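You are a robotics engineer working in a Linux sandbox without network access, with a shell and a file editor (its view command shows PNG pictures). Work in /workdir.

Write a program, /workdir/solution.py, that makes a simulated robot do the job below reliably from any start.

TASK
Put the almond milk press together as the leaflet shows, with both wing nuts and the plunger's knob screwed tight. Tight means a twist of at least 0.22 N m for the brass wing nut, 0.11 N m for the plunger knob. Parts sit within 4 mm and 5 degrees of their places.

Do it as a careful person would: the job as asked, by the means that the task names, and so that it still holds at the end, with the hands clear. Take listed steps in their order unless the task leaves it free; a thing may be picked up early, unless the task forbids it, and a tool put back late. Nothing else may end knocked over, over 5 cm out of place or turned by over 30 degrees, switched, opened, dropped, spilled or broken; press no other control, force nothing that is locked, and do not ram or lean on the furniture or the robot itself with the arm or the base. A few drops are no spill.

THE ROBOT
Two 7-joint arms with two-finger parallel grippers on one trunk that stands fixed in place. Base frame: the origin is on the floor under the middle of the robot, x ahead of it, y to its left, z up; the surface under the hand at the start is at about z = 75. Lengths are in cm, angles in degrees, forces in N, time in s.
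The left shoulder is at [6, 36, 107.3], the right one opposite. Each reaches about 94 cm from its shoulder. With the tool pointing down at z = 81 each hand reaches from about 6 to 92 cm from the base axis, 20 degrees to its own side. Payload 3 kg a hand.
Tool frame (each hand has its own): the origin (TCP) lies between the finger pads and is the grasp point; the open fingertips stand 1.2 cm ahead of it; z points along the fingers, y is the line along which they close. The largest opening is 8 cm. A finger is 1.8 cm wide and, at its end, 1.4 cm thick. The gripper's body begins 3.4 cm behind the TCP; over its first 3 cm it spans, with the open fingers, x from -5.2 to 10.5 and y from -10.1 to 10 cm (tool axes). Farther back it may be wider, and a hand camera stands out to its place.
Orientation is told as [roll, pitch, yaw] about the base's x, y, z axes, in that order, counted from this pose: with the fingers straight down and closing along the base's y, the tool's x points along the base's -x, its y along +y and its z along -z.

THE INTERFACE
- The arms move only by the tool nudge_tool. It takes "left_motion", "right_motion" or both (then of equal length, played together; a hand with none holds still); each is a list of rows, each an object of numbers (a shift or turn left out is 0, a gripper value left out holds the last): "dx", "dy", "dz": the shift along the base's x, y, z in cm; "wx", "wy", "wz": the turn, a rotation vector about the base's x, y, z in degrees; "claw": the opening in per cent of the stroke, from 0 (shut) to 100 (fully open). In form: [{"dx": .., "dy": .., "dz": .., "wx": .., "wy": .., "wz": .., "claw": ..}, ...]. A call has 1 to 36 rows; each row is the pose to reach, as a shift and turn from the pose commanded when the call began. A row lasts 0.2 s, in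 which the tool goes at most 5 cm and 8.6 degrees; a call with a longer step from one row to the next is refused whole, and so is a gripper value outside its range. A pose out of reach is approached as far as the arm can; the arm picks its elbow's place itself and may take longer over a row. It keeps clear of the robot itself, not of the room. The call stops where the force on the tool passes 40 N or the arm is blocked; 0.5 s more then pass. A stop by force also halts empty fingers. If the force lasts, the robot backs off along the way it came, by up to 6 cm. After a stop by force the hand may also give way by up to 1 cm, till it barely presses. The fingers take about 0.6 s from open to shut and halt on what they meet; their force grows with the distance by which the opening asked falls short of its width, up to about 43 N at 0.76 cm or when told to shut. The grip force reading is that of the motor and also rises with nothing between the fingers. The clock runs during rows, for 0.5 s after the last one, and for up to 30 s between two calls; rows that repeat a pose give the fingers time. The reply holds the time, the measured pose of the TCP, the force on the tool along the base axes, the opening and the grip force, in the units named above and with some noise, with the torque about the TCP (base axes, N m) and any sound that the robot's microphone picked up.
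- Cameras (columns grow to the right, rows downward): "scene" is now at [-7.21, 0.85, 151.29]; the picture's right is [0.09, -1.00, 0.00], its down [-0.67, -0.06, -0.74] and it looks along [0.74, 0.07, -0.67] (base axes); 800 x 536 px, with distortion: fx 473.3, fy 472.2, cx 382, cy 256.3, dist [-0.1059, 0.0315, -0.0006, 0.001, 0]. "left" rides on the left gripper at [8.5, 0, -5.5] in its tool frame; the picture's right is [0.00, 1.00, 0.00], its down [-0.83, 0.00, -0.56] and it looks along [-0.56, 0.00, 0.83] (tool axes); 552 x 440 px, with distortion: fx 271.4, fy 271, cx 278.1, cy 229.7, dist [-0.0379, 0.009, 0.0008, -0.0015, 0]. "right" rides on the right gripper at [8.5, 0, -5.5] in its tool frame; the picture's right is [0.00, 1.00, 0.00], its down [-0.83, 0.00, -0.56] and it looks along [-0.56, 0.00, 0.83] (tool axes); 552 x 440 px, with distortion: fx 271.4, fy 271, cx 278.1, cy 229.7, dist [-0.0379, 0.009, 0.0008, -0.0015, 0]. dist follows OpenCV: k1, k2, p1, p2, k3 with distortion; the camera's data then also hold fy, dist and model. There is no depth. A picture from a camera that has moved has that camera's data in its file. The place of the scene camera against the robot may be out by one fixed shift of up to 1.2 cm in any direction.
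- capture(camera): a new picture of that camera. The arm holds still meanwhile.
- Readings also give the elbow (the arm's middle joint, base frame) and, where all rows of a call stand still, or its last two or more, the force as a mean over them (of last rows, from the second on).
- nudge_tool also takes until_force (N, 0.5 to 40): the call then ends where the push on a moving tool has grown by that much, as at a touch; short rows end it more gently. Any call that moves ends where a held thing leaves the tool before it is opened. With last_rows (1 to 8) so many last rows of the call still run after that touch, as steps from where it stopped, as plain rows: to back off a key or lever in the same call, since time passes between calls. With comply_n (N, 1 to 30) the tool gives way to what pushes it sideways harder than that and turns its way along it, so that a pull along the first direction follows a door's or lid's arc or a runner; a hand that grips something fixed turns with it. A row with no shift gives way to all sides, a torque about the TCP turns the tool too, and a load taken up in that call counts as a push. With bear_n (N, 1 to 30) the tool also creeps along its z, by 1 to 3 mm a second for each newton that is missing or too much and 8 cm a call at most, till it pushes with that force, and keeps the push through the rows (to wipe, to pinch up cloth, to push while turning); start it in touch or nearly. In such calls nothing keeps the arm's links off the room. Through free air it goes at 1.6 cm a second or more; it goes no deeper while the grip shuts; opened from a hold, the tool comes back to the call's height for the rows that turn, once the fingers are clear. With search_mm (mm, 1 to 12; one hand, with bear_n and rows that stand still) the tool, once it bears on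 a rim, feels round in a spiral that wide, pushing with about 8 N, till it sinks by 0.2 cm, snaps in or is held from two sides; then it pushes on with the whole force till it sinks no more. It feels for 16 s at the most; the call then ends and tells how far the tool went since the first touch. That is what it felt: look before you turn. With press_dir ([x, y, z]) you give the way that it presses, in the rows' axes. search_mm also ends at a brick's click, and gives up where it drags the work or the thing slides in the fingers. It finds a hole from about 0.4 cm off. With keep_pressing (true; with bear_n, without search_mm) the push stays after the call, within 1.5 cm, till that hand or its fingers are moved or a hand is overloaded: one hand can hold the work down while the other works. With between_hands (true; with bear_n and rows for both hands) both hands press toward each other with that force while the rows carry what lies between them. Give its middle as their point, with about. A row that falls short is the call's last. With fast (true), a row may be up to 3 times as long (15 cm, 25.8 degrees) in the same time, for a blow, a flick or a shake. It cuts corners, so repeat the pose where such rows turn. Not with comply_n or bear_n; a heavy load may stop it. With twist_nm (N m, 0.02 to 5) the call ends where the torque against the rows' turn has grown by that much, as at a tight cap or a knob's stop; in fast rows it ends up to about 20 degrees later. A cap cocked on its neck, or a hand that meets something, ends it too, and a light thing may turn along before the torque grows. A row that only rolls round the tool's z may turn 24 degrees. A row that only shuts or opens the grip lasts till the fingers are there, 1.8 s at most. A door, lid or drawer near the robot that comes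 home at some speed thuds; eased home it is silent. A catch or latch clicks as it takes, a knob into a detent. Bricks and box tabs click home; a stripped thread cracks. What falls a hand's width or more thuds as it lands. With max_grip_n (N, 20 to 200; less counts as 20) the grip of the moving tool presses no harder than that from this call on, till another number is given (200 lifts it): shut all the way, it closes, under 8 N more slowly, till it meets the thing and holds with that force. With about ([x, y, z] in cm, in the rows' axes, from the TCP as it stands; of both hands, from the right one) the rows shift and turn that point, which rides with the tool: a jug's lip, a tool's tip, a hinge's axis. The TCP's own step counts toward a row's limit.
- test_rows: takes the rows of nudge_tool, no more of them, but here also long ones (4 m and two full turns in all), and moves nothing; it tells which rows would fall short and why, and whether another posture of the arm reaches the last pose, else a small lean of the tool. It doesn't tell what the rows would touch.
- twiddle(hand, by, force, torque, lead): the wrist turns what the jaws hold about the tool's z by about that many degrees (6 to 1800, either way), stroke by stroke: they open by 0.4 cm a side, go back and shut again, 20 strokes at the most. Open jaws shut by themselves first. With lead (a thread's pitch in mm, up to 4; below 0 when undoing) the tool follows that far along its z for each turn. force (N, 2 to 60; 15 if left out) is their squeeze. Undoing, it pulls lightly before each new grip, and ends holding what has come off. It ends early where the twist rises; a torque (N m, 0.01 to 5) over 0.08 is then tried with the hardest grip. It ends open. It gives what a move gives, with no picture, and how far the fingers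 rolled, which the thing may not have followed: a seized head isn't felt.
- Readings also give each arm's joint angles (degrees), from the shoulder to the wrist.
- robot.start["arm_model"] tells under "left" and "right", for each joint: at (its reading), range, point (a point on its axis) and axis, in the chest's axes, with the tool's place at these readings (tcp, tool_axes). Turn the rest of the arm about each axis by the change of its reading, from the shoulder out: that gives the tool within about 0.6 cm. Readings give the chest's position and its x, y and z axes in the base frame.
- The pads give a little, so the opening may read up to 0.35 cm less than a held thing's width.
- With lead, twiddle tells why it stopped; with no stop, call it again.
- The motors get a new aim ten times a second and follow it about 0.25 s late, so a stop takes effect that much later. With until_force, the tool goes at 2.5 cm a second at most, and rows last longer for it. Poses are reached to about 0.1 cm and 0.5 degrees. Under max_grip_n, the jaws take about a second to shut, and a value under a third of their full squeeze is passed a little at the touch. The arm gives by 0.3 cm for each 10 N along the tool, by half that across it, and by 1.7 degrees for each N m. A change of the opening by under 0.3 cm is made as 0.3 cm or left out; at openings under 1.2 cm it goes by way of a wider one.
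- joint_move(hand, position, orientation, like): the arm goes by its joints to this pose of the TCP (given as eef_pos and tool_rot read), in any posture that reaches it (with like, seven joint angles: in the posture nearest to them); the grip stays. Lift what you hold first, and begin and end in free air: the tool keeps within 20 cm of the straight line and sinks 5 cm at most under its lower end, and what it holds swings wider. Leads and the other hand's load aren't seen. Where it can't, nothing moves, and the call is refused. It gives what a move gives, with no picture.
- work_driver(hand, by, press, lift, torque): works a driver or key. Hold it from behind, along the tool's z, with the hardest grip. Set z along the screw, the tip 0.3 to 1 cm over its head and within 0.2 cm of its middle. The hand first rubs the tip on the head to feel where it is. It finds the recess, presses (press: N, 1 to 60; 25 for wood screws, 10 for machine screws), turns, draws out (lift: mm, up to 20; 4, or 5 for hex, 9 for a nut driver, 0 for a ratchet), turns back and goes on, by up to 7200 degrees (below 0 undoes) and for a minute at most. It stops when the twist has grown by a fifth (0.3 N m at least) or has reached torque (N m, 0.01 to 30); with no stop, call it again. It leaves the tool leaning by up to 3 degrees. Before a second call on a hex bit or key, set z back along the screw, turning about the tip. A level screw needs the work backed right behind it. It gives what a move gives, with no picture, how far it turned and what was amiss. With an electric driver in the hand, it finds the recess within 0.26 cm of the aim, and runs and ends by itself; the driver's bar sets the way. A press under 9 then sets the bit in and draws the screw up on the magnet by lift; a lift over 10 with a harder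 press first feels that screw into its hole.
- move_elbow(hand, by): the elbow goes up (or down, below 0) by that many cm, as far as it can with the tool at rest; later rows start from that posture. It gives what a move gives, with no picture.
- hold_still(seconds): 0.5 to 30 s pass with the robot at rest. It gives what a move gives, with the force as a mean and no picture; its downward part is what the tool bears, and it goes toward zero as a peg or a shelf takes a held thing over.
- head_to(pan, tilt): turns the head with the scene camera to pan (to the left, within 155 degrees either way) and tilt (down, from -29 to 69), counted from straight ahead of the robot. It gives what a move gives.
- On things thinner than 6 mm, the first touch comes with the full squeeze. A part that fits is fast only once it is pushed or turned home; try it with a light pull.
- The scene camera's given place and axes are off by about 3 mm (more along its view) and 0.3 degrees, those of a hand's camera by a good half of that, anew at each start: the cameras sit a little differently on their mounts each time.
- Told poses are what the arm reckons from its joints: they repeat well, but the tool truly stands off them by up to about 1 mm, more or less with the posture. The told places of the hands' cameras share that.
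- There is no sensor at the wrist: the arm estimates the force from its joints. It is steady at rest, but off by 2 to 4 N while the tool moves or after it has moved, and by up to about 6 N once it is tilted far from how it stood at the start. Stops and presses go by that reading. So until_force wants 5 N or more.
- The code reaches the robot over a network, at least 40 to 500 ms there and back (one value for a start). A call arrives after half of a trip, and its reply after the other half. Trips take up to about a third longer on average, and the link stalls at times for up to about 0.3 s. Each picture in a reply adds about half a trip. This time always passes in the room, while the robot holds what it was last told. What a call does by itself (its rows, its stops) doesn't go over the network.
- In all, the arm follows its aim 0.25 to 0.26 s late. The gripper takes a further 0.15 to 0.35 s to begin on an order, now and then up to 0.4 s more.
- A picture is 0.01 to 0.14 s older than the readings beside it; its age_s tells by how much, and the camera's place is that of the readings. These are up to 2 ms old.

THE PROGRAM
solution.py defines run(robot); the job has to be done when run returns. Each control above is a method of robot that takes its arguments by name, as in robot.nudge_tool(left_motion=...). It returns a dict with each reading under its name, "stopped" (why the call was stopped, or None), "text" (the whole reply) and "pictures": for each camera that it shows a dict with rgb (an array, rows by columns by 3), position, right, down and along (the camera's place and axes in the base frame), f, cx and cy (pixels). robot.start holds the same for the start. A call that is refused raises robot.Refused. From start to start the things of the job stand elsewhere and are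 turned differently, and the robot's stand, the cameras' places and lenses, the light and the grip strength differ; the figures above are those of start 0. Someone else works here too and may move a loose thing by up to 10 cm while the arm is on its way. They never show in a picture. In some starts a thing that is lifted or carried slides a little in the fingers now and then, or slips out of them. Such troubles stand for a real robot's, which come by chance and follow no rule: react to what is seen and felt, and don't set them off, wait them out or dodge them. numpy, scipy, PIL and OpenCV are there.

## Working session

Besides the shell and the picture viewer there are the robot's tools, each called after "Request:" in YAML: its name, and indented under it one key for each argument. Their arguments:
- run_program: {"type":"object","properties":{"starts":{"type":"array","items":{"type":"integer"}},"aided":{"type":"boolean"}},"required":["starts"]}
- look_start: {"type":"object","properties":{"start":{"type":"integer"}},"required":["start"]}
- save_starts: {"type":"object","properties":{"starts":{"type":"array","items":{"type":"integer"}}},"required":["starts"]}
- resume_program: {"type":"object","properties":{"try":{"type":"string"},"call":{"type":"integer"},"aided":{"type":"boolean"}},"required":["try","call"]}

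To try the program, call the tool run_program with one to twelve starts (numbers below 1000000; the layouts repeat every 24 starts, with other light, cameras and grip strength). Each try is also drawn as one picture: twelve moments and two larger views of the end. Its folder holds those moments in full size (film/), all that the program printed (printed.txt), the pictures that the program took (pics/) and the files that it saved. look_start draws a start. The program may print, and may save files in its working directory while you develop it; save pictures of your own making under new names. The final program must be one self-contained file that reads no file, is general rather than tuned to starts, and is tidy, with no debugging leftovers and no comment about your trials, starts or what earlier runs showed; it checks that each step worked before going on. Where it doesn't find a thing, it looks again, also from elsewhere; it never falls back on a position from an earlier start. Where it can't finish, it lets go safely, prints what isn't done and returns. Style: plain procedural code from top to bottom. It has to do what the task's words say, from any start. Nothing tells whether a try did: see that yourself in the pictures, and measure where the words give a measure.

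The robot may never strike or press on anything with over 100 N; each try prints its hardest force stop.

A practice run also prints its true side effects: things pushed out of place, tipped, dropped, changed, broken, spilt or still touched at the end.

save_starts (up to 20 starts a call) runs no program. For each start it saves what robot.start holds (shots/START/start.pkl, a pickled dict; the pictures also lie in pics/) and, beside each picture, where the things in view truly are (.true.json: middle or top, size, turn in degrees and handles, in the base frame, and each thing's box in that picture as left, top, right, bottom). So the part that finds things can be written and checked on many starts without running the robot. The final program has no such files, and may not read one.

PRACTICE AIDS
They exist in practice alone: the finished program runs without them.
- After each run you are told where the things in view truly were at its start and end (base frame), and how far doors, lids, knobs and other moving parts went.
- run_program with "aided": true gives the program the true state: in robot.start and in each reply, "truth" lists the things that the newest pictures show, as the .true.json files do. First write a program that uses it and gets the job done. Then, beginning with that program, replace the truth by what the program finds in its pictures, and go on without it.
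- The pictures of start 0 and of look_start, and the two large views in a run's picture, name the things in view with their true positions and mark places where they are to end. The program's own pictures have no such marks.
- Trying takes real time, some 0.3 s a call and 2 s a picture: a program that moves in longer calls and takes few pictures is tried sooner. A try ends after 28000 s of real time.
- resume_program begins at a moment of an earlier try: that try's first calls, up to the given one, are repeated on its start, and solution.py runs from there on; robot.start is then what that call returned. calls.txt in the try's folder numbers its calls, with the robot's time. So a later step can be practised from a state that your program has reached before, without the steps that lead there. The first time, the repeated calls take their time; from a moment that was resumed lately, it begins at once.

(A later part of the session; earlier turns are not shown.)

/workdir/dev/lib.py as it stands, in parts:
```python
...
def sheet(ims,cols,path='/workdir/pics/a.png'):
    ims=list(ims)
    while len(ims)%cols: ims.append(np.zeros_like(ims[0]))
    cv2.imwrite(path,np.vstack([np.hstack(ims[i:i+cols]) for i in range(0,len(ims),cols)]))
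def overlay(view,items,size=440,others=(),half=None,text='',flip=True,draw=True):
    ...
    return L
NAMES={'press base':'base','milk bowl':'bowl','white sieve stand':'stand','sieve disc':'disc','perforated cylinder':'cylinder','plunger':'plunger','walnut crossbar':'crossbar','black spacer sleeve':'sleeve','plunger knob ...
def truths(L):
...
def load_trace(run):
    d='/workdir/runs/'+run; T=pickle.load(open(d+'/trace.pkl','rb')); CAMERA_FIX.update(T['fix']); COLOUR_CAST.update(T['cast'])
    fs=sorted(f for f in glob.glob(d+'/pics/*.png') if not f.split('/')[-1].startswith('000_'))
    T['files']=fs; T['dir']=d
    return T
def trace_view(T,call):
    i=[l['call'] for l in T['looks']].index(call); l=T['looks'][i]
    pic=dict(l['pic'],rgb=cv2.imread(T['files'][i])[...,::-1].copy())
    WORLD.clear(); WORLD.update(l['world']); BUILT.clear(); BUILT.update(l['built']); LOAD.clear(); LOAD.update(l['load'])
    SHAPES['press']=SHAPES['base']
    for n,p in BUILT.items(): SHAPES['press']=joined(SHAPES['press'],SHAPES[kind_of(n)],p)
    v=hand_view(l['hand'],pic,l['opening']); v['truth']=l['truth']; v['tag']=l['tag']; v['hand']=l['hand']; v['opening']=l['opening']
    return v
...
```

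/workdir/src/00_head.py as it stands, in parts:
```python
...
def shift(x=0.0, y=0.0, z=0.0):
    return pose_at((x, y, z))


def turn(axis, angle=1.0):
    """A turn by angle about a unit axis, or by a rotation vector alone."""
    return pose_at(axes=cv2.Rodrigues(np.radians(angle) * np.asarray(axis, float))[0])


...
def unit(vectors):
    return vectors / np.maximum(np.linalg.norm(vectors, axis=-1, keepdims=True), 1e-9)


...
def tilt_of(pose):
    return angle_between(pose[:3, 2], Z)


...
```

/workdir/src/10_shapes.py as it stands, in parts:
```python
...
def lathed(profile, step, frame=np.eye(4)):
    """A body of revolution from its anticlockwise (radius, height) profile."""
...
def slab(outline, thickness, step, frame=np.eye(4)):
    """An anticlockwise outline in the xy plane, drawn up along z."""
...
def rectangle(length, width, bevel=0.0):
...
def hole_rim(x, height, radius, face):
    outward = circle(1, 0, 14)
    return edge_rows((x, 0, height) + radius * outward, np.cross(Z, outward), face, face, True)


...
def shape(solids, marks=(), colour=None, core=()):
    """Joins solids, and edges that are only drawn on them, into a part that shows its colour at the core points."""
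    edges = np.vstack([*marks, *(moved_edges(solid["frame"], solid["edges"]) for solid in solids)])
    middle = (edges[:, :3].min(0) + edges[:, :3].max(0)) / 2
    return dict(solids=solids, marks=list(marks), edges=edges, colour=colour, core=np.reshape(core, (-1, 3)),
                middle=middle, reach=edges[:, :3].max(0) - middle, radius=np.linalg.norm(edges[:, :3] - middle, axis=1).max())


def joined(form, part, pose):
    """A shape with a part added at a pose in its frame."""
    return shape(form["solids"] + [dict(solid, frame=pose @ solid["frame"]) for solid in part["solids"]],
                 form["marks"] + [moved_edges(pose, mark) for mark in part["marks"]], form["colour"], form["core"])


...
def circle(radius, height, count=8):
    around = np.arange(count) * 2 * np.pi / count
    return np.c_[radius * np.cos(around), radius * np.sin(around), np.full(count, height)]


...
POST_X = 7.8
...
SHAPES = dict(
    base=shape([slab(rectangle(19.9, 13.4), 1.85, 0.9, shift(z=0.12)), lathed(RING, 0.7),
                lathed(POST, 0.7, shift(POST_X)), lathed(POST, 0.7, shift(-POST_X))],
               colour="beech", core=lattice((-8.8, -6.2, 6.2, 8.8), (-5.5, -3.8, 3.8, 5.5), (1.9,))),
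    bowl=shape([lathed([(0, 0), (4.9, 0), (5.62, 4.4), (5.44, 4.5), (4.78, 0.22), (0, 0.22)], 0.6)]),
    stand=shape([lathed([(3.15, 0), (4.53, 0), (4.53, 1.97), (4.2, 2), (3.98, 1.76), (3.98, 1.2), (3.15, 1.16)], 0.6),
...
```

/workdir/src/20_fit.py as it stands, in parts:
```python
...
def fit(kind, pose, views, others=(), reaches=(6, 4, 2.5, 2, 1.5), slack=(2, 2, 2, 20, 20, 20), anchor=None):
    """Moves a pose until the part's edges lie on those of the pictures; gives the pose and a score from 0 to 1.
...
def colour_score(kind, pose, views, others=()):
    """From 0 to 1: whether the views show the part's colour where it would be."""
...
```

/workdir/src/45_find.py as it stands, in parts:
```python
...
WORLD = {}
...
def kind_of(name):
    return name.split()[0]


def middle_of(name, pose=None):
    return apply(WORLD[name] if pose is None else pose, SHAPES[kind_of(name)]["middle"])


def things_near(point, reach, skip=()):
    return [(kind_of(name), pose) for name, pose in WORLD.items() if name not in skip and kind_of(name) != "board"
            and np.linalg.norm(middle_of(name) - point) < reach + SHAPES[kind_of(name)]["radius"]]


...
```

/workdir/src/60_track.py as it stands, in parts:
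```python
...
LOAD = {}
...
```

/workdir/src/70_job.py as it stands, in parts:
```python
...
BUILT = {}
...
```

View /workdir/pics/a.png

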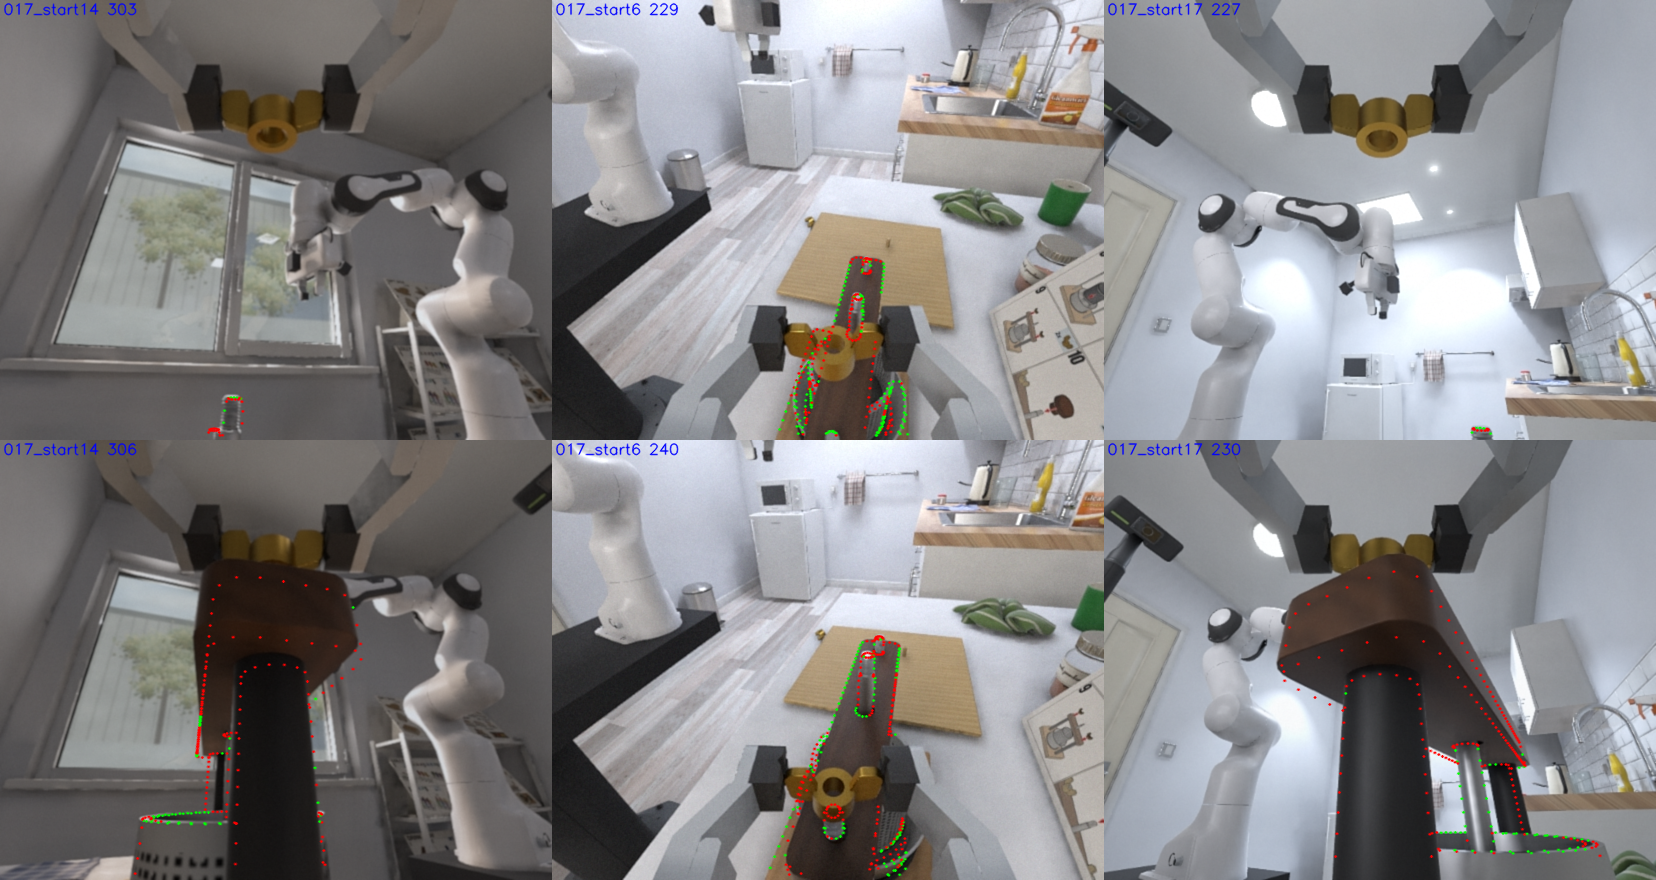

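```bash
cd /workdir && cat > dev/t9.py <<'E'
exec(open('/workdir/dev/lib.py').read())
def nut_truth(v,near):
    ts=[t for t in v['truth'] if t['name']=='brass wing nut']; return min(ts,key=lambda t:np.linalg.norm(np.subtract(t['centre'],near)))
ims=[]
for run,calls in (('017_start14',(293,300,303)),('017_start6',(219,226,237,240)),('017_start17',(217,224,227,285,352))):
    T=load_trace(run)
    for c in calls:
        v=trace_view(T,c); n='nut 1'
        p=v['tool']@LOAD['grip'] if LOAD else WORLD[n]
        t=nut_truth(v,middle_of(n,p))
        p=shift(*(t['centre']-middle_of(n,p)))@p
        q,s=fit('nut',p,[v],(),(6,4,2.5,1.5),(0.3,0.3,0.02,10,10,10))
        r,s2=fit('nut',q,[v],(),(2.5,1.5),(1,1,1,10,10,10))
        print(run,c,t['centre'],t['tilt'],t['size'],'fixed z',(middle_of(n,q)-t['centre']).round(2),round(tilt_of(q)),round(s,2),'free',(middle_of(n,r)-t['centre']).round(2),round(tilt_of(r)),round(s2,2))
        ims.append(overlay(v,[('nut',q)],400,text='%s %d'%(run,c)))
sheet(ims,4)
E
python3 dev/t9.py
```

```text
017_start14 293 [48.5, -1.6, 75.8] 90 [3.7, 1.6, 2.1] fixed z [-0.03  0.02  0.  ] 93 0.52 free [-0.04  0.02  0.02] 93 0.52
017_start14 300 [48.5, -1.6, 79.8] 90 [3.7, 1.6, 2.1] fixed z [0.01 0.02 0.  ] 93 0.42 free [-0.04  0.03  0.06] 93 0.44
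017_start14 303 [66.8, 2.1, 105.0] 3 [3.7, 1.6, 2.1] fixed z [ 0.03 -0.   -0.  ] 1 0.43 free [ 0.07  0.13 -0.17] 0 0.49
017_start6 219 [51.3, -22.9, 75.8] 90 [3.7, 1.6, 2.1] fixed z [-0.05  0.01 -0.  ] 91 0.52 free [ 0.03  0.02 -0.08] 92 0.53
017_start6 226 [51.4, -22.8, 79.8] 87 [3.7, 1.6, 2.1] fixed z [-0.08 -0.08 -0.  ] 88 0.42 free [-0.1  -0.09  0.02] 88 0.41
017_start6 237 [69.9, -7.9, 114.8] 2 [3.7, 1.6, 2.1] fixed z [-0.04  0.   -0.  ] 1 0.42 free [-0.04  0.01 -0.02] 1 0.42
017_start6 240 [70.0, -7.7, 94.1] 2 [3.7, 1.6, 2.1] fixed z [-0.    0.03  0.  ] 0 0.41 free [ 0.03 -0.06  0.18] 1 0.44
017_start17 217 [66.9, -31.6, 76.8] 90 [3.7, 1.6, 2.1] fixed z [-0.04 -0.14  0.  ] 90 0.54 free [-0.08 -0.16  0.06] 90 0.56
017_start17 224 [66.9, -31.6, 80.8] 90 [3.7, 1.6, 2.1] fixed z [ 0.01 -0.08  0.  ] 85 0.35 free [-0.02 -0.09  0.03] 85 0.36
017_start17 227 [64.4, -11.9, 105.3] 3 [3.7, 1.6, 2.1] fixed z [-0.04  0.06 -0.  ] 1 0.4 free [-0.   -0.01 -0.1 ] 1 0.44
017_start17 285 [64.5, -12.1, 93.4] 0 [3.7, 1.6, 2.1] fixed z [-0.1   0.16 -0.  ] 0 0.33 free [-0.09  0.13 -0.03] 1 0.35
017_start17 352 [64.6, -12.2, 92.6] 0 [3.7, 1.6, 2.1] fixed z [-0.07 -0.05  0.  ] 2 0.2 free [-0.05 -0.15  0.12] 3 0.21
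```

View /workdir/pics/a.png

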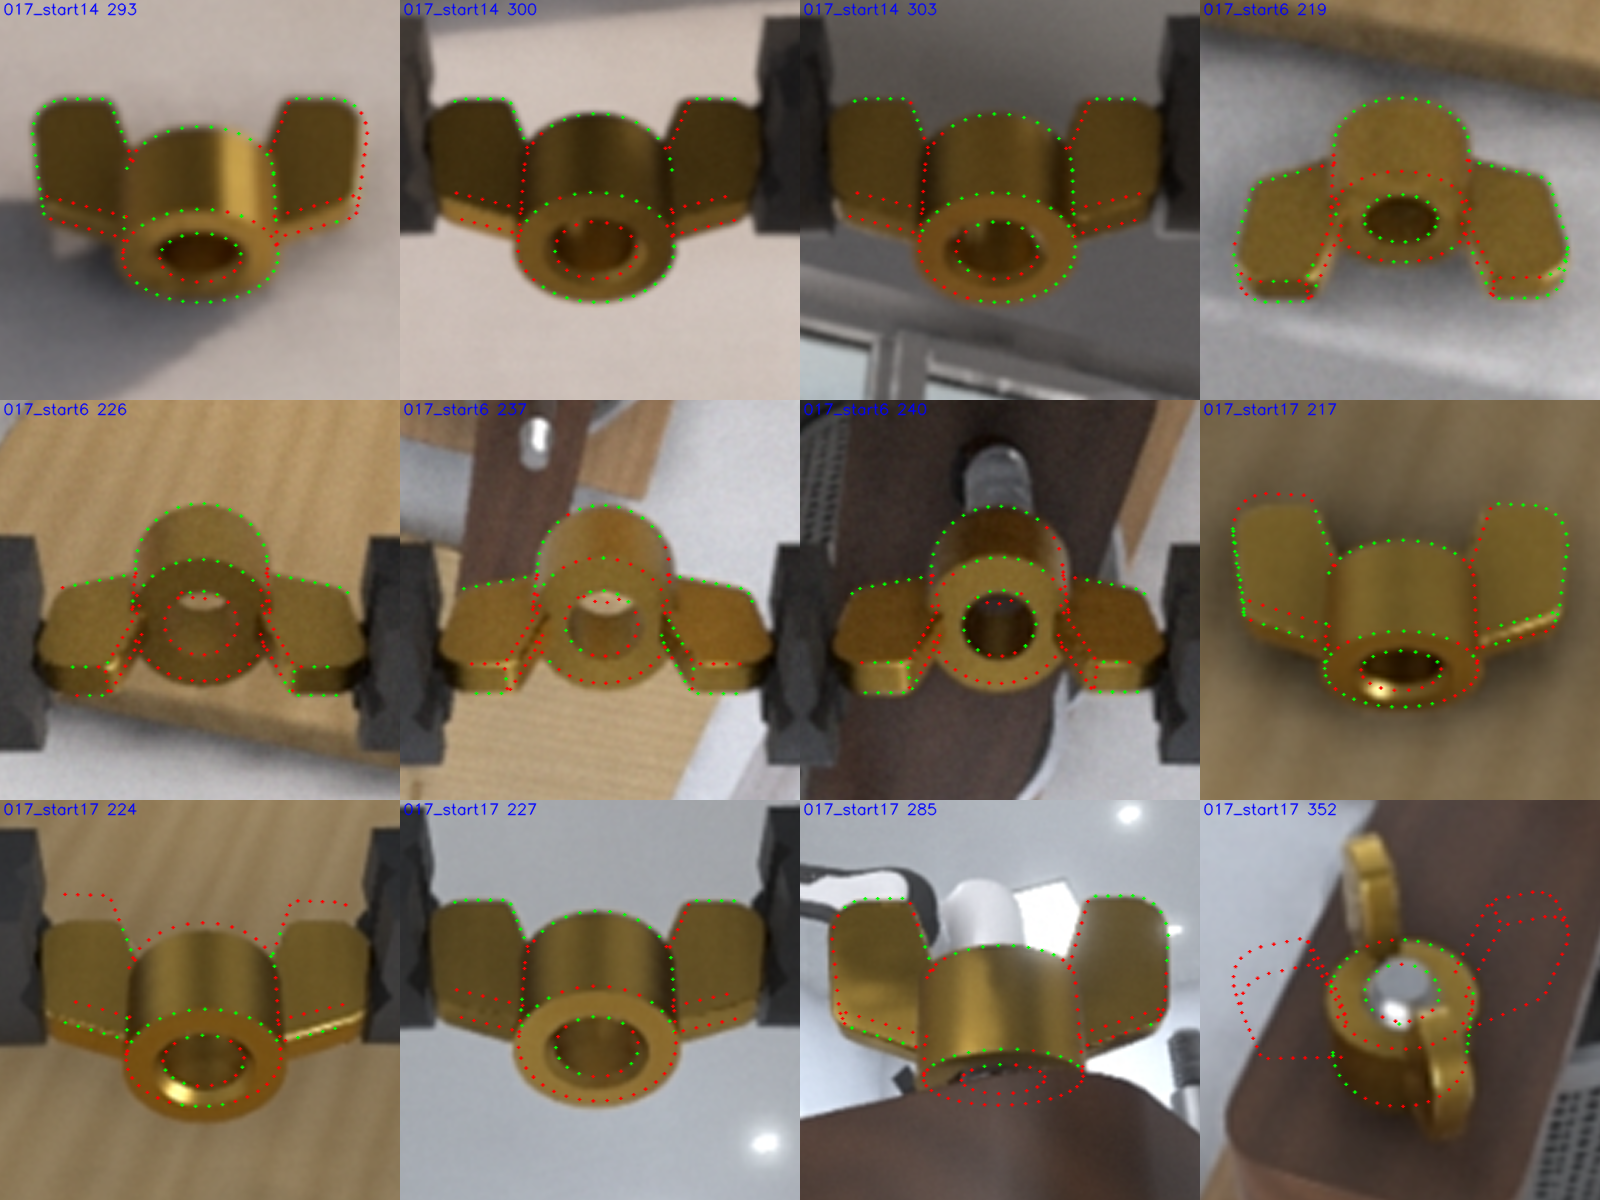

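```bash
cd /workdir && cat > dev/t9.py <<'E'
exec(open('/workdir/dev/lib.py').read())
def nut_truth(v,near):
    ts=[t for t in v['truth'] if t['name']=='brass wing nut']; return min(ts,key=lambda t:np.linalg.norm(np.subtract(t['centre'],near)))
D=[]
for run,n,calls in (('017_start14','nut 1',(293,300,303)),('017_start6','nut 1',(219,226,229,237,240)),('017_start17','nut 1',(217,224,227,251,264,271,273,288,352)),('017_start17','nut 2',(358,365,368))):
    T=load_trace(run)
    for c in calls:
        v=trace_view(T,c)
        p=v['tool']@LOAD['grip'] if LOAD else WORLD[n]
        t=nut_truth(v,middle_of(n,p))
        p=shift(*(t['centre']-middle_of(n,p)))@p
        p=max([fit('nut',shift(*d)@p@turn(Z,h),[v],(),(8,6,4,2.5,1.5),(0.5,0.5,0.5,10,10,10)) for h in (range(0,180,20) if c==352 else (0,)) for d in np.r_[np.zeros((1,3)),0.15*np.eye(3),-0.15*np.eye(3)]],key=lambda r:r[1])[0]
        D.append([run,c,v,p,t])
P=dict(R=.8,H=1.1,r=.42,c=.5,th=.38,x0=.7,z0=.38,x1=1.68,z1=.7,x2=1.85,z2=1.65,x3=1.78,z3=1.95,x4=1.58,z4=2.1,x5=1.02,z5=2.1,x6=.7,z6=1.1)
def model(P):
    W=[(P['x%d'%i],P['z%d'%i]) for i in range(7)]; F=turn(X,90)@shift(z=-P['th']/2)
    SHAPES['nut']=shape([lathed([(P['c'],0),(P['R'],0),(P['R'],P['H']),(P['r'],P['H']),(P['r'],.1)],.15),slab(W,P['th'],.15,F),slab(W,P['th'],.15,turn(Z,180)@F)],colour='brass',core=circle(.55,.3,4))
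def total(P,keep=False):
    model(P); s=[]
    for d in D:
        p,sc=fit('nut',d[3],[d[2]],(),(2.5,1.5),(0.5,0.5,0.5,10,10,10)); s.append(sc)
        if keep: d[3]=p
    return np.mean(s)
best=total(P,True); print(best); t0=time.time()
for step in (0.06,0.04,0.03,0.02,0.015):
    for k in P:
        if k in('x0','x6'): continue
        for sg in (1,-1):
            ok=False
            while True:
                Q=dict(P); Q[k]=round(Q[k]+sg*step,3); s=total(Q)
                if s>best+0.0005: P=Q; best=total(P,True); ok=True
                else: break
            if ok: break
    print(step,round(best,3),P,round(time.time()-t0),flush=True)
    if time.time()-t0>380: break
model(P); ims=[]
for run,c,v,p,t in D:
    p,s=fit('nut',p,[v],(),(2.5,1.5),(1,1,1,10,10,10)); e=middle_of('nut',p)-t['centre']; ray=unit(middle_of('nut',p)-v['pose'][:3,3])
    print(run,c,e.round(2),'along %.2f'%(e@ray),round(tilt_of(p)),t['tilt'],round(s,2)); ims.append(overlay(v,[('nut',p)],320,text='%s %d'%(run,c)))
sheet(ims,5)
E
python3 dev/t9.py
```

```text
0.5487720153103317
0.06 0.666 {'R': 0.86, 'H': 1.1, 'r': 0.42, 'c': 0.62, 'th': 0.44, 'x0': 0.7, 'z0': 0.2, 'x1': 1.74, 'z1': 0.7, 'x2': 1.91, 'z2': 1.65, 'x3': 1.78, 'z3': 1.95, 'x4': 1.58, 'z4': 2.1, 'x5': 0.96, 'z5': 2.04, 'x6': 0.7, 'z6': 1.16} 6
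0.04 0.688 {'R': 0.86, 'H': 1.1, 'r': 0.42, 'c': 0.66, 'th': 0.4, 'x0': 0.7, 'z0': 0.2, 'x1': 1.7, 'z1': 0.66, 'x2': 1.87, 'z2': 1.65, 'x3': 1.78, 'z3': 1.95, 'x4': 1.58, 'z4': 2.1, 'x5': 0.96, 'z5': 2.04, 'x6': 0.7, 'z6': 1.16} 11
0.03 0.692 {'R': 0.86, 'H': 1.1, 'r': 0.42, 'c': 0.66, 'th': 0.4, 'x0': 0.7, 'z0': 0.23, 'x1': 1.7, 'z1': 0.66, 'x2': 1.87, 'z2': 1.65, 'x3': 1.78, 'z3': 1.95, 'x4': 1.58, 'z4': 2.1, 'x5': 0.96, 'z5': 2.04, 'x6': 0.7, 'z6': 1.19} 15
0.02 0.693 {'R': 0.86, 'H': 1.1, 'r': 0.42, 'c': 0.66, 'th': 0.4, 'x0': 0.7, 'z0': 0.23, 'x1': 1.7, 'z1': 0.64, 'x2': 1.87, 'z2': 1.65, 'x3': 1.78, 'z3': 1.95, 'x4': 1.58, 'z4': 2.1, 'x5': 0.96, 'z5': 2.04, 'x6': 0.7, 'z6': 1.19} 19
0.015 0.693 {'R': 0.86, 'H': 1.1, 'r': 0.42, 'c': 0.66, 'th': 0.4, 'x0': 0.7, 'z0': 0.23, 'x1': 1.7, 'z1': 0.64, 'x2': 1.87, 'z2': 1.65, 'x3': 1.78, 'z3': 1.95, 'x4': 1.58, 'z4': 2.1, 'x5': 0.96, 'z5': 2.04, 'x6': 0.7, 'z6': 1.19} 23
017_start14 293 [ 0.2  -0.02 -0.31] along 0.37 90 90 0.75
017_start14 300 [ 0.2  -0.   -0.19] along 0.27 90 90 0.71
017_start14 303 [ 0.03 -0.11  0.1 ] along 0.14 3 3 0.72
017_start6 219 [ 0.12  0.05 -0.25] along 0.27 90 90 0.65
017_start6 226 [ 0.13 -0.03 -0.2 ] along 0.21 87 87 0.57
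017_start6 229 [-0.04  0.06 -0.04] along 0.07 1 2 0.63
017_start6 237 [-0.1   0.06 -0.04] along 0.08 3 2 0.63
017_start6 240 [-0.01  0.1  -0.03] along 0.08 2 2 0.64
017_start17 217 [ 0.04 -0.12 -0.2 ] along 0.16 90 90 0.75
017_start17 224 [ 0.02 -0.11 -0.21] along 0.13 90 90 0.78
017_start17 227 [-0.07  0.09  0.  ] along 0.07 3 3 0.72
017_start17 251 [-0.1   0.07  0.07] along 0.12 3 3 0.77
017_start17 264 [-0.1   0.01 -0.31] along 0.28 89 90 0.73
017_start17 271 [-0.07  0.06 -0.19] along 0.19 90 90 0.76
017_start17 273 [-0.06  0.1  -0.01] along 0.07 3 3 0.78
017_start17 288 [ 0.    0.   -0.22] along 0.17 1 0 0.7
017_start17 352 [-0.09  0.07 -0.24] along 0.24 1 0 0.64
017_start17 358 [-0.05 -0.07 -0.14] along 0.13 90 90 0.59
017_start17 365 [ 0.02 -0.12 -0.16] along 0.19 90 90 0.65
017_start17 368 [-0.16 -0.23  0.07] along 0.24 3 3 0.66
```

View /workdir/pics/a.png

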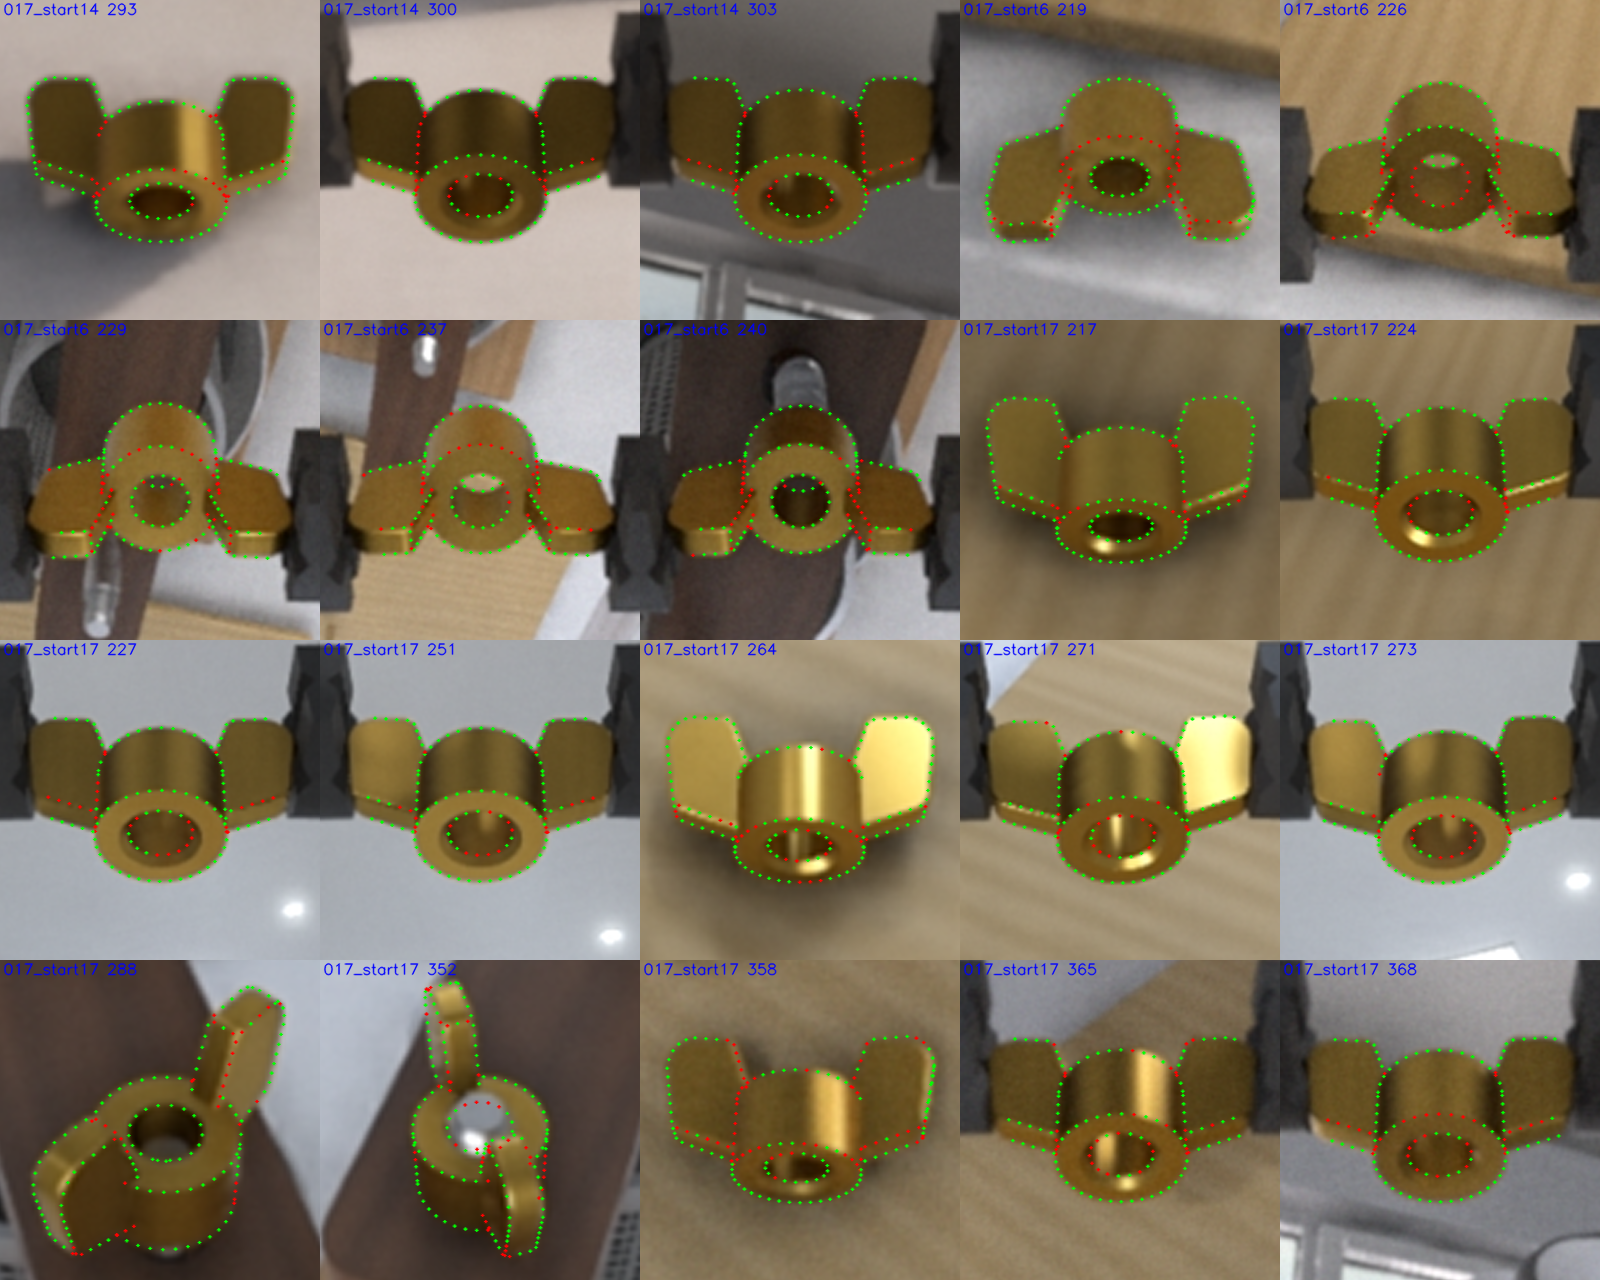

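```bash
cd /workdir && cat > dev/t10.py <<'E'
exec(open('/workdir/dev/lib.py').read())
TN={v:k for k,v in NAMES.items()}; TN['press']='press base'
def gather(kind,tags=None):
    D=[]
    for run in ('017_start14','017_start6','017_start17','017_start2'):
        T=load_trace(run); L=T['looks']
        for i,l in enumerate(L[:-1]):
            nxt=L[i+1]
            if l['load'] and kind_of(l['load']['name'])==kind: n=l['load']['name']
            elif l['tag']=='get_ready' and nxt['load'] and kind_of(nxt['load']['name'])==kind: n=nxt['load']['name']
            elif l['tag']=='check_seated' and L[i-1]['load'] and kind_of(L[i-1]['load']['name'])==kind: n=L[i-1]['load']['name']
            else: continue
            if tags and l['tag'] not in tags: continue
            v=trace_view(T,l['call']); p=v['tool']@(nxt['load'] or LOAD)['grip'] if LOAD else WORLD[n]
            ts=[t for t in v['truth'] if t['name']==TN[kind]]
            if not ts: continue
            t=min(ts,key=lambda t:np.linalg.norm(t['centre']-middle_of(n,p)))
            if np.linalg.norm(t['centre']-middle_of(n,p))>1.2: continue
            others=[(k,q) for k,q in things_near(middle_of(n,p),15,[n]) if k!='press']
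            D.append(dict(run=run[9:],call=l['call'],v=v,p=p,t=t,others=others,tag=l['tag'],built=dict(BUILT),press=WORLD['press']))
    return D
def set_press(d):
    SHAPES['press']=SHAPES['base']
    for n,p in d['built'].items(): SHAPES['press']=joined(SHAPES['press'],SHAPES[kind_of(n)],p)
    return d['others']+[('press',shift(z=.12)@d['press'])]
if __name__=='__main__':
    kind=sys.argv[1]; ims=[]
    for d in gather(kind)[:20]:
        o=set_press(d); p=shift(*(d['t']['centre']-middle_of(kind,d['p'])))@d['p']
        p,s=fit(kind,p,[d['v']],o,(6,4,2.5,1.5),(0.5,0.5,0.05,5,5,5))
        print(d['run'],d['call'],d['tag'],d['t']['size'],(middle_of(kind,p)-d['t']['centre']).round(2),round(tilt_of(p)),d['t']['tilt'],round(s,2),'col %.2f'%colour_score(kind,p,[d['v']],o))
        ims.append(overlay(d['v'],[(kind,p)],330,o,text='%s %d'%(d['run'],d['call']),half=None if kind!='crossbar' else 280))
    sheet(ims,5)
E
python3 dev/t10.py bowl
```

```text
14 18 get_ready [11.2, 11.2, 4.5] [0.03 0.09 0.03] 0 0 0.63 col 1.00
14 25 take [11.2, 11.2, 4.5] [-0.02  0.03 -0.  ] 1 1 0.52 col 1.00
14 27 hover [11.2, 11.2, 4.5] [ 0.09 -0.03  0.  ] 1 0 0.51 col 1.00
14 30 insert [11.2, 11.2, 4.5] [ 0.03  0.08 -0.  ] 0 0 0.54 col 1.00
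14 37 check_seated [11.2, 11.2, 4.5] [0.07 0.09 0.05] 0 0 0.63 col 1.00
6 18 get_ready [11.2, 11.2, 4.5] [-0.04  0.01  0.01] 1 0 0.5 col 1.00
6 25 take [11.2, 11.2, 4.5] [-0.08  0.08 -0.01] 1 0 0.35 col 1.00
6 27 hover [11.2, 11.2, 4.5] [-0.07  0.1  -0.01] 1 0 0.58 col 1.00
6 30 insert [11.2, 11.2, 4.5] [-0.03  0.09  0.01] 1 1 0.38 col 1.00
6 37 check_seated [11.2, 11.2, 4.5] [-0.11  0.06  0.02] 0 0 0.7 col 1.00
17 18 get_ready [11.2, 11.2, 4.5] [ 0.03 -0.1  -0.01] 1 0 0.54 col 1.00
17 25 take [11.2, 11.2, 4.5] [-0.01 -0.08 -0.  ] 2 1 0.41 col 1.00
17 27 hover [11.2, 11.2, 4.5] [-0.11  0.02 -0.01] 0 0 0.5 col 1.00
17 29 hover [11.2, 11.2, 4.5] [-0.1  -0.02 -0.01] 0 1 0.52 col 1.00
17 32 insert [11.2, 11.2, 4.5] [-0.07 -0.05 -0.  ] 0 1 0.56 col 1.00
17 39 check_seated [11.2, 11.2, 4.5] [-0.13 -0.01  0.03] 0 0 0.68 col 1.00
2 18 get_ready [11.2, 11.2, 4.5] [ 0.01 -0.04 -0.03] 1 0 0.55 col 1.00
2 25 take [11.2, 11.2, 4.5] [-0.04 -0.09 -0.01] 1 1 0.59 col 1.00
2 36 get_ready [11.2, 11.2, 4.5] [ 0.01 -0.04 -0.02] 1 0 0.55 col 1.00
2 43 take [11.2, 11.2, 4.5] [-0.03 -0.08 -0.  ] 1 1 0.54 col 1.00
```

View /workdir/pics/a.png

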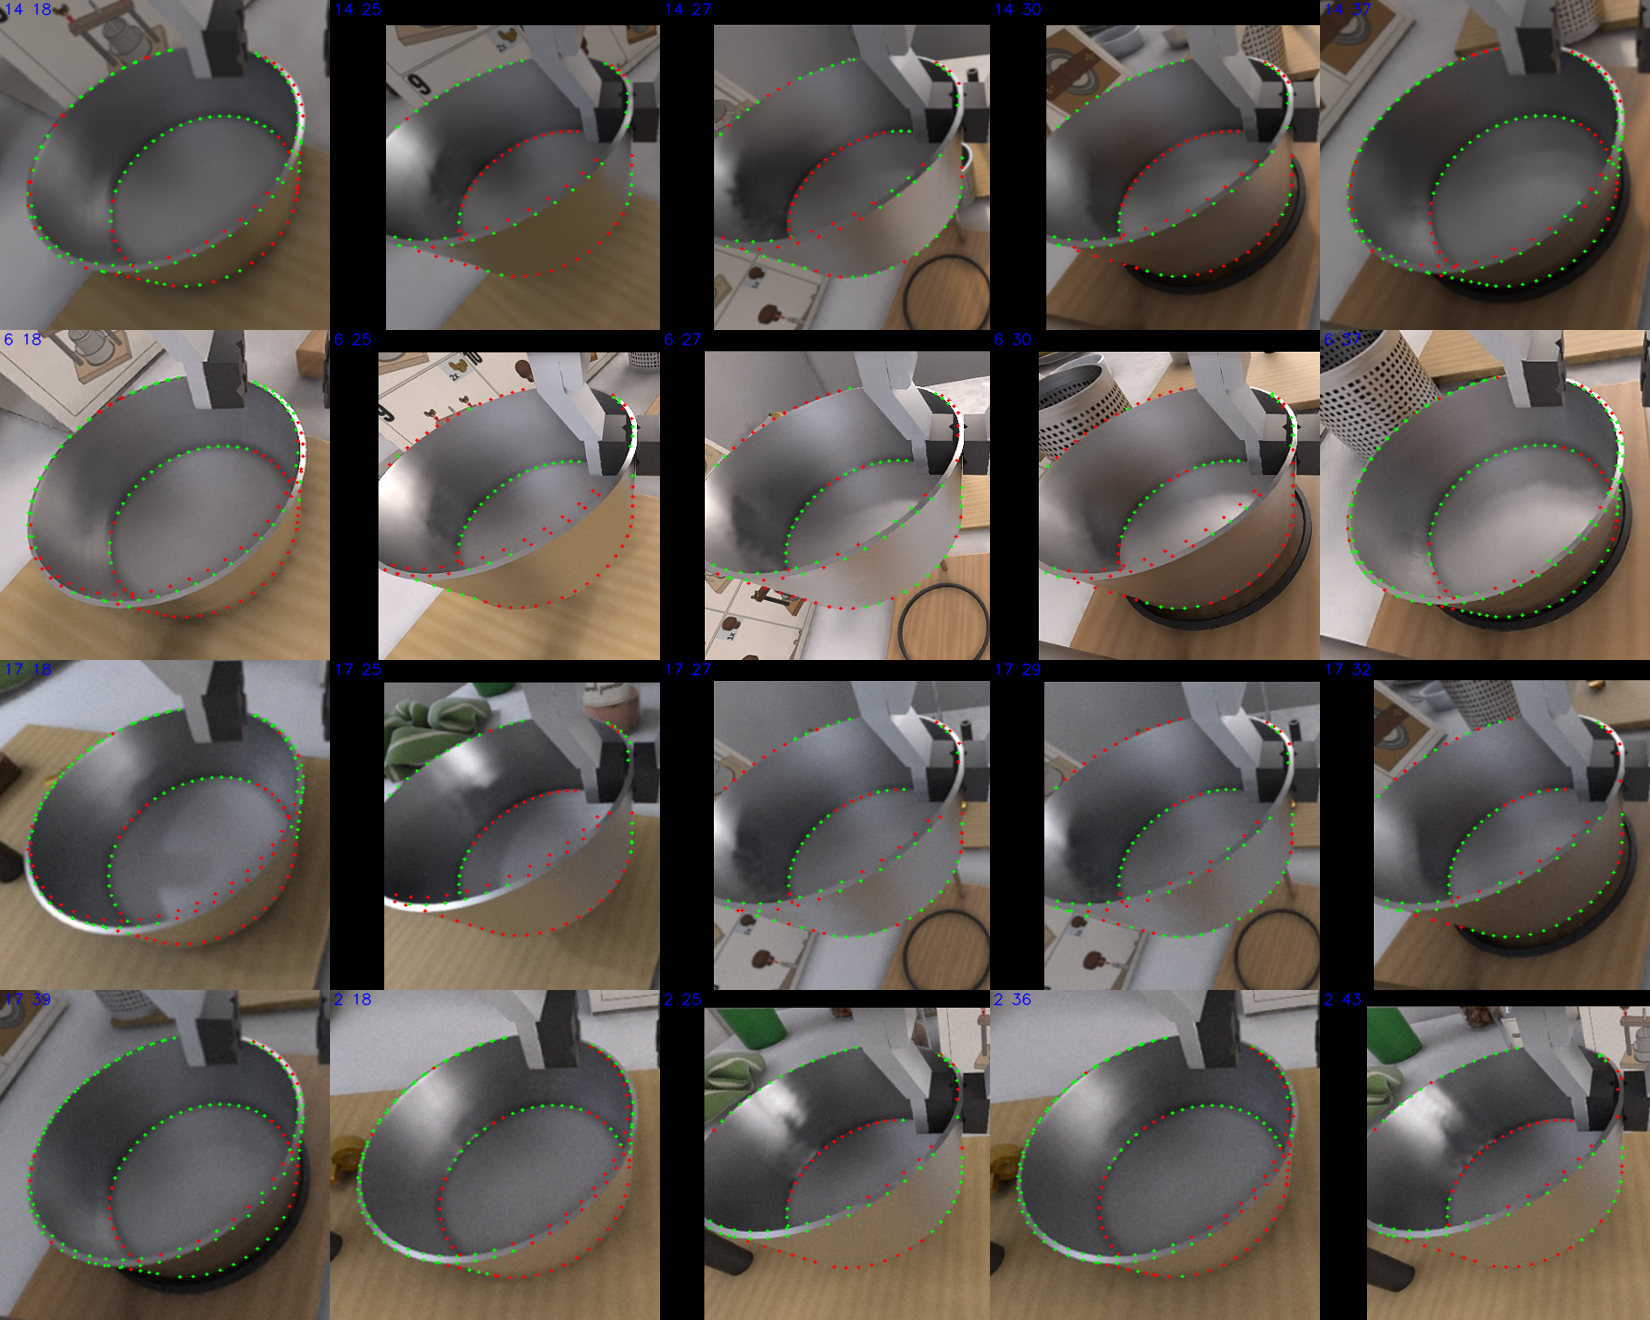

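```bash
cd /workdir && cat > dev/t11.py <<'E'
exec(open('/workdir/dev/t10.py').read().split("if __name__")[0])
M=dict(
 bowl=(dict(a=4.9,b=5.62,h=4.4,c=5.44,g=4.5,d=4.78,e=.22),lambda P: shape([lathed([(0,0),(P['a'],0),(P['b'],P['h']),(P['c'],P['g']),(P['d'],P['e']),(0,P['e'])],.6)])),
 plunger=(dict(a=3.51,b=3.52,h=2.1,r=.5,s=15.1,t=.4,u=16.5,w=.28,x=16.75),lambda P: shape([lathed([(0,0),(P['a'],0),(P['b'],P['h']),(P['r'],P['h']),(P['r'],P['s']),(P['t'],P['s']+.1),(P['t'],P['u']),(P['w'],P['x']),(0,P['x'])],.5)])),
 cylinder=(dict(a=3.58,b=3.85,c=3.9,h=7.4,d=3.58),lambda P: shape([lathed([(P['a'],0),(P['b'],0),(P['b'],6.8),(P['c'],P['h']),(P['d'],P['h'])],.5)])),
 disc=(dict(a=3.87,b=3.88,h=.18,r=.67,g=1.45,s=.5,t=1.6),lambda P: shape([lathed([(0,0),(P['a'],.04),(P['b'],P['h']),(P['r'],.2),(P['r'],P['g']),(P['s'],P['t']),(0,P['t'])],.3)])),
 sleeve=(dict(a=.44,b=.87,c=.875,h=12.8,g=12.75),lambda P: shape([lathed([(P['a'],0),(P['b'],0),(P['c'],P['h']),(P['a'],P['g'])],.35)])),
 stand=(dict(a=3.15,b=4.53,h=1.97,c=4.2,d=3.98,g=1.76,e=1.2,f=1.16,w=.8,k=1.16),lambda P: shape([lathed([(P['a'],0),(P['b'],0),(P['b'],P['h']),(P['c'],2),(P['d'],P['g']),(P['d'],P['e']),(P['a'],P['f'])],.6),slab(rectangle(6.25,P['w']),P['k'],.4)])),
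 crossbar=(dict(l=19.6,w=3.58,b=.7,h=1.56,z=0.0,r=.45,s=.56),lambda P: shape([slab(rectangle(P['l'],P['w'],P['b']),P['h']-P['z'],.6,shift(z=P['z']))],[hole_rim(x,h,r,f) for x,r in ((-POST_X,P['r']),(0,P['s']),(POST_X,P['r'])) for h,f in ((0,-Z),(1.6,Z))])),
)
for kind in sys.argv[1:]:
    P,make=M[kind]; D=[d for d in gather(kind) if d['tag']!='check_seated' and d['tag']!='look_from_above'][:24]; mid=SHAPES[kind]['middle'].copy()
    for d in D:
        d['others']=[]; d['a']=shift(*(d['t']['centre']-middle_of(kind,d['p'])))@d['p']
        d['p']=fit(kind,d['a'],[d['v']],(),(6,4,2.5,1.5),(0.3,0.3,0.03,5,5,5))[0]
    def total(P,keep=False):
        SHAPES[kind]=dict(make(P),middle=mid); s=[]
        for d in D:
            p,sc=fit(kind,d['p'],[d['v']],(),(2.5,1.5),(0.1,0.1,0.012,5,5,5),d['a']); s.append(sc)
            if keep: d['p']=p
        return np.mean(s)
    best=total(P,True); print(kind,len(D),round(best,3),P)
    for step in (0.08,0.04,0.02):
        for k in P:
            for sg in (1,-1):
                ok=False
                while True:
                    Q=dict(P); Q[k]=round(Q[k]+sg*step,3); s=total(Q)
                    if s>best+0.001: P=Q; best=total(P,True); ok=True
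                    else: break
                if ok: break
    print('   ',round(best,3),P,flush=True)
E
python3 dev/t11.py bowl cylinder disc sleeve > /tmp/a.txt & python3 dev/t11.py plunger stand crossbar; wait; cat /tmp/a.txt; python3 dev/t10.py plunger
```

```text
plunger 24 0.638 {'a': 3.51, 'b': 3.52, 'h': 2.1, 'r': 0.5, 's': 15.1, 't': 0.4, 'u': 16.5, 'w': 0.28, 'x': 16.75}
    0.677 {'a': 3.53, 'b': 3.54, 'h': 2.16, 'r': 0.5, 's': 15.1, 't': 0.4, 'u': 16.62, 'w': 0.28, 'x': 16.75}
stand 16 0.582 {'a': 3.15, 'b': 4.53, 'h': 1.97, 'c': 4.2, 'd': 3.98, 'g': 1.76, 'e': 1.2, 'f': 1.16, 'w': 0.8, 'k': 1.16}
    0.632 {'a': 3.19, 'b': 4.53, 'h': 1.95, 'c': 4.24, 'd': 3.98, 'g': 1.76, 'e': 1.12, 'f': 1.14, 'w': 0.8, 'k': 1.12}
crossbar 23 0.594 {'l': 19.6, 'w': 3.58, 'b': 0.7, 'h': 1.56, 'z': 0.0, 'r': 0.45, 's': 0.56}
    0.675 {'l': 19.38, 'w': 3.54, 'b': 0.66, 'h': 1.58, 'z': 0.0, 'r': 0.49, 's': 0.6}
bowl 19 0.498 {'a': 4.9, 'b': 5.62, 'h': 4.4, 'c': 5.44, 'g': 4.5, 'd': 4.78, 'e': 0.22}
    0.568 {'a': 4.94, 'b': 5.62, 'h': 4.36, 'c': 5.46, 'g': 4.44, 'd': 4.74, 'e': 0.26}
cylinder 16 0.607 {'a': 3.58, 'b': 3.85, 'c': 3.9, 'h': 7.4, 'd': 3.58}
    0.675 {'a': 3.62, 'b': 3.89, 'c': 3.88, 'h': 7.36, 'd': 3.56}
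disc 16 0.695 {'a': 3.87, 'b': 3.88, 'h': 0.18, 'r': 0.67, 'g': 1.45, 's': 0.5, 't': 1.6}
    0.74 {'a': 3.63, 'b': 3.88, 'h': 0.2, 'r': 0.69, 'g': 1.43, 's': 0.54, 't': 1.6}
sleeve 24 0.846 {'a': 0.44, 'b': 0.87, 'c': 0.875, 'h': 12.8, 'g': 12.75}
    0.861 {'a': 0.44, 'b': 0.87, 'c': 0.875, 'h': 12.8, 'g': 12.71}
14 125 get_ready [7.0, 7.0, 16.8] [-0.1   0.06 -0.  ] 10 12 0.63 col 1.00
14 132 take [7.0, 7.0, 16.8] [ 0.05  0.01 -0.02] 11 13 0.59 col 1.00
14 135 hover [7.0, 7.0, 16.8] [-0.    0.05  0.01] 1 0 0.61 col 1.00
14 138 insert [7.0, 7.0, 16.8] [ 0.09 -0.   -0.02] 1 0 0.67 col 1.00
14 145 check_seated [7.0, 7.0, 16.8] [-0.01  0.12  0.  ] 0 0 0.76 col 0.20
6 113 get_ready [7.0, 7.0, 16.8] [0.   0.   0.01] 0 0 0.73 col 1.00
6 120 take [7.0, 7.0, 16.8] [-0.11 -0.01  0.  ] 0 0 0.65 col 1.00
6 122 hover [7.0, 7.0, 16.8] [-0.13 -0.03  0.01] 0 0 0.56 col 1.00
6 125 insert [7.0, 7.0, 16.8] [-0.01 -0.02  0.01] 1 0 0.59 col 1.00
6 132 check_seated [7.0, 7.0, 16.8] [-0.03 -0.03  0.  ] 0 0 0.71 col 0.24
17 118 get_ready [7.0, 7.0, 16.8] [-0.07 -0.19  0.01] 9 9 0.67 col 1.00
17 125 take [7.0, 7.0, 16.8] [-0.05 -0.18  0.01] 9 9 0.67 col 1.00
17 127 hover [7.0, 7.0, 16.8] [-0.09 -0.11  0.01] 0 0 0.63 col 1.00
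17 130 insert [7.0, 7.0, 16.8] [ 0.05 -0.09  0.01] 1 0 0.62 col 1.00
17 134 check_seated [7.0, 7.0, 16.8] [ 0.03 -0.17  0.  ] 0 0 0.66 col 0.35
2 135 get_ready [7.0, 7.0, 16.8] [ 0.16 -0.02  0.01] 9 10 0.63 col 1.00
2 142 take [7.0, 7.0, 16.8] [ 0.15  0.07 -0.  ] 10 10 0.65 col 1.00
2 144 hover [7.0, 7.0, 16.8] [ 0.03 -0.    0.01] 1 1 0.61 col 1.00
2 147 look_from_above [7.0, 7.0, 16.8] [0.01 0.02 0.02] 37 37 0.57 col 1.00
2 150 look_from_above [7.0, 7.0, 16.8] [ 0.02 -0.04  0.01] 37 37 0.46 col 1.00
```

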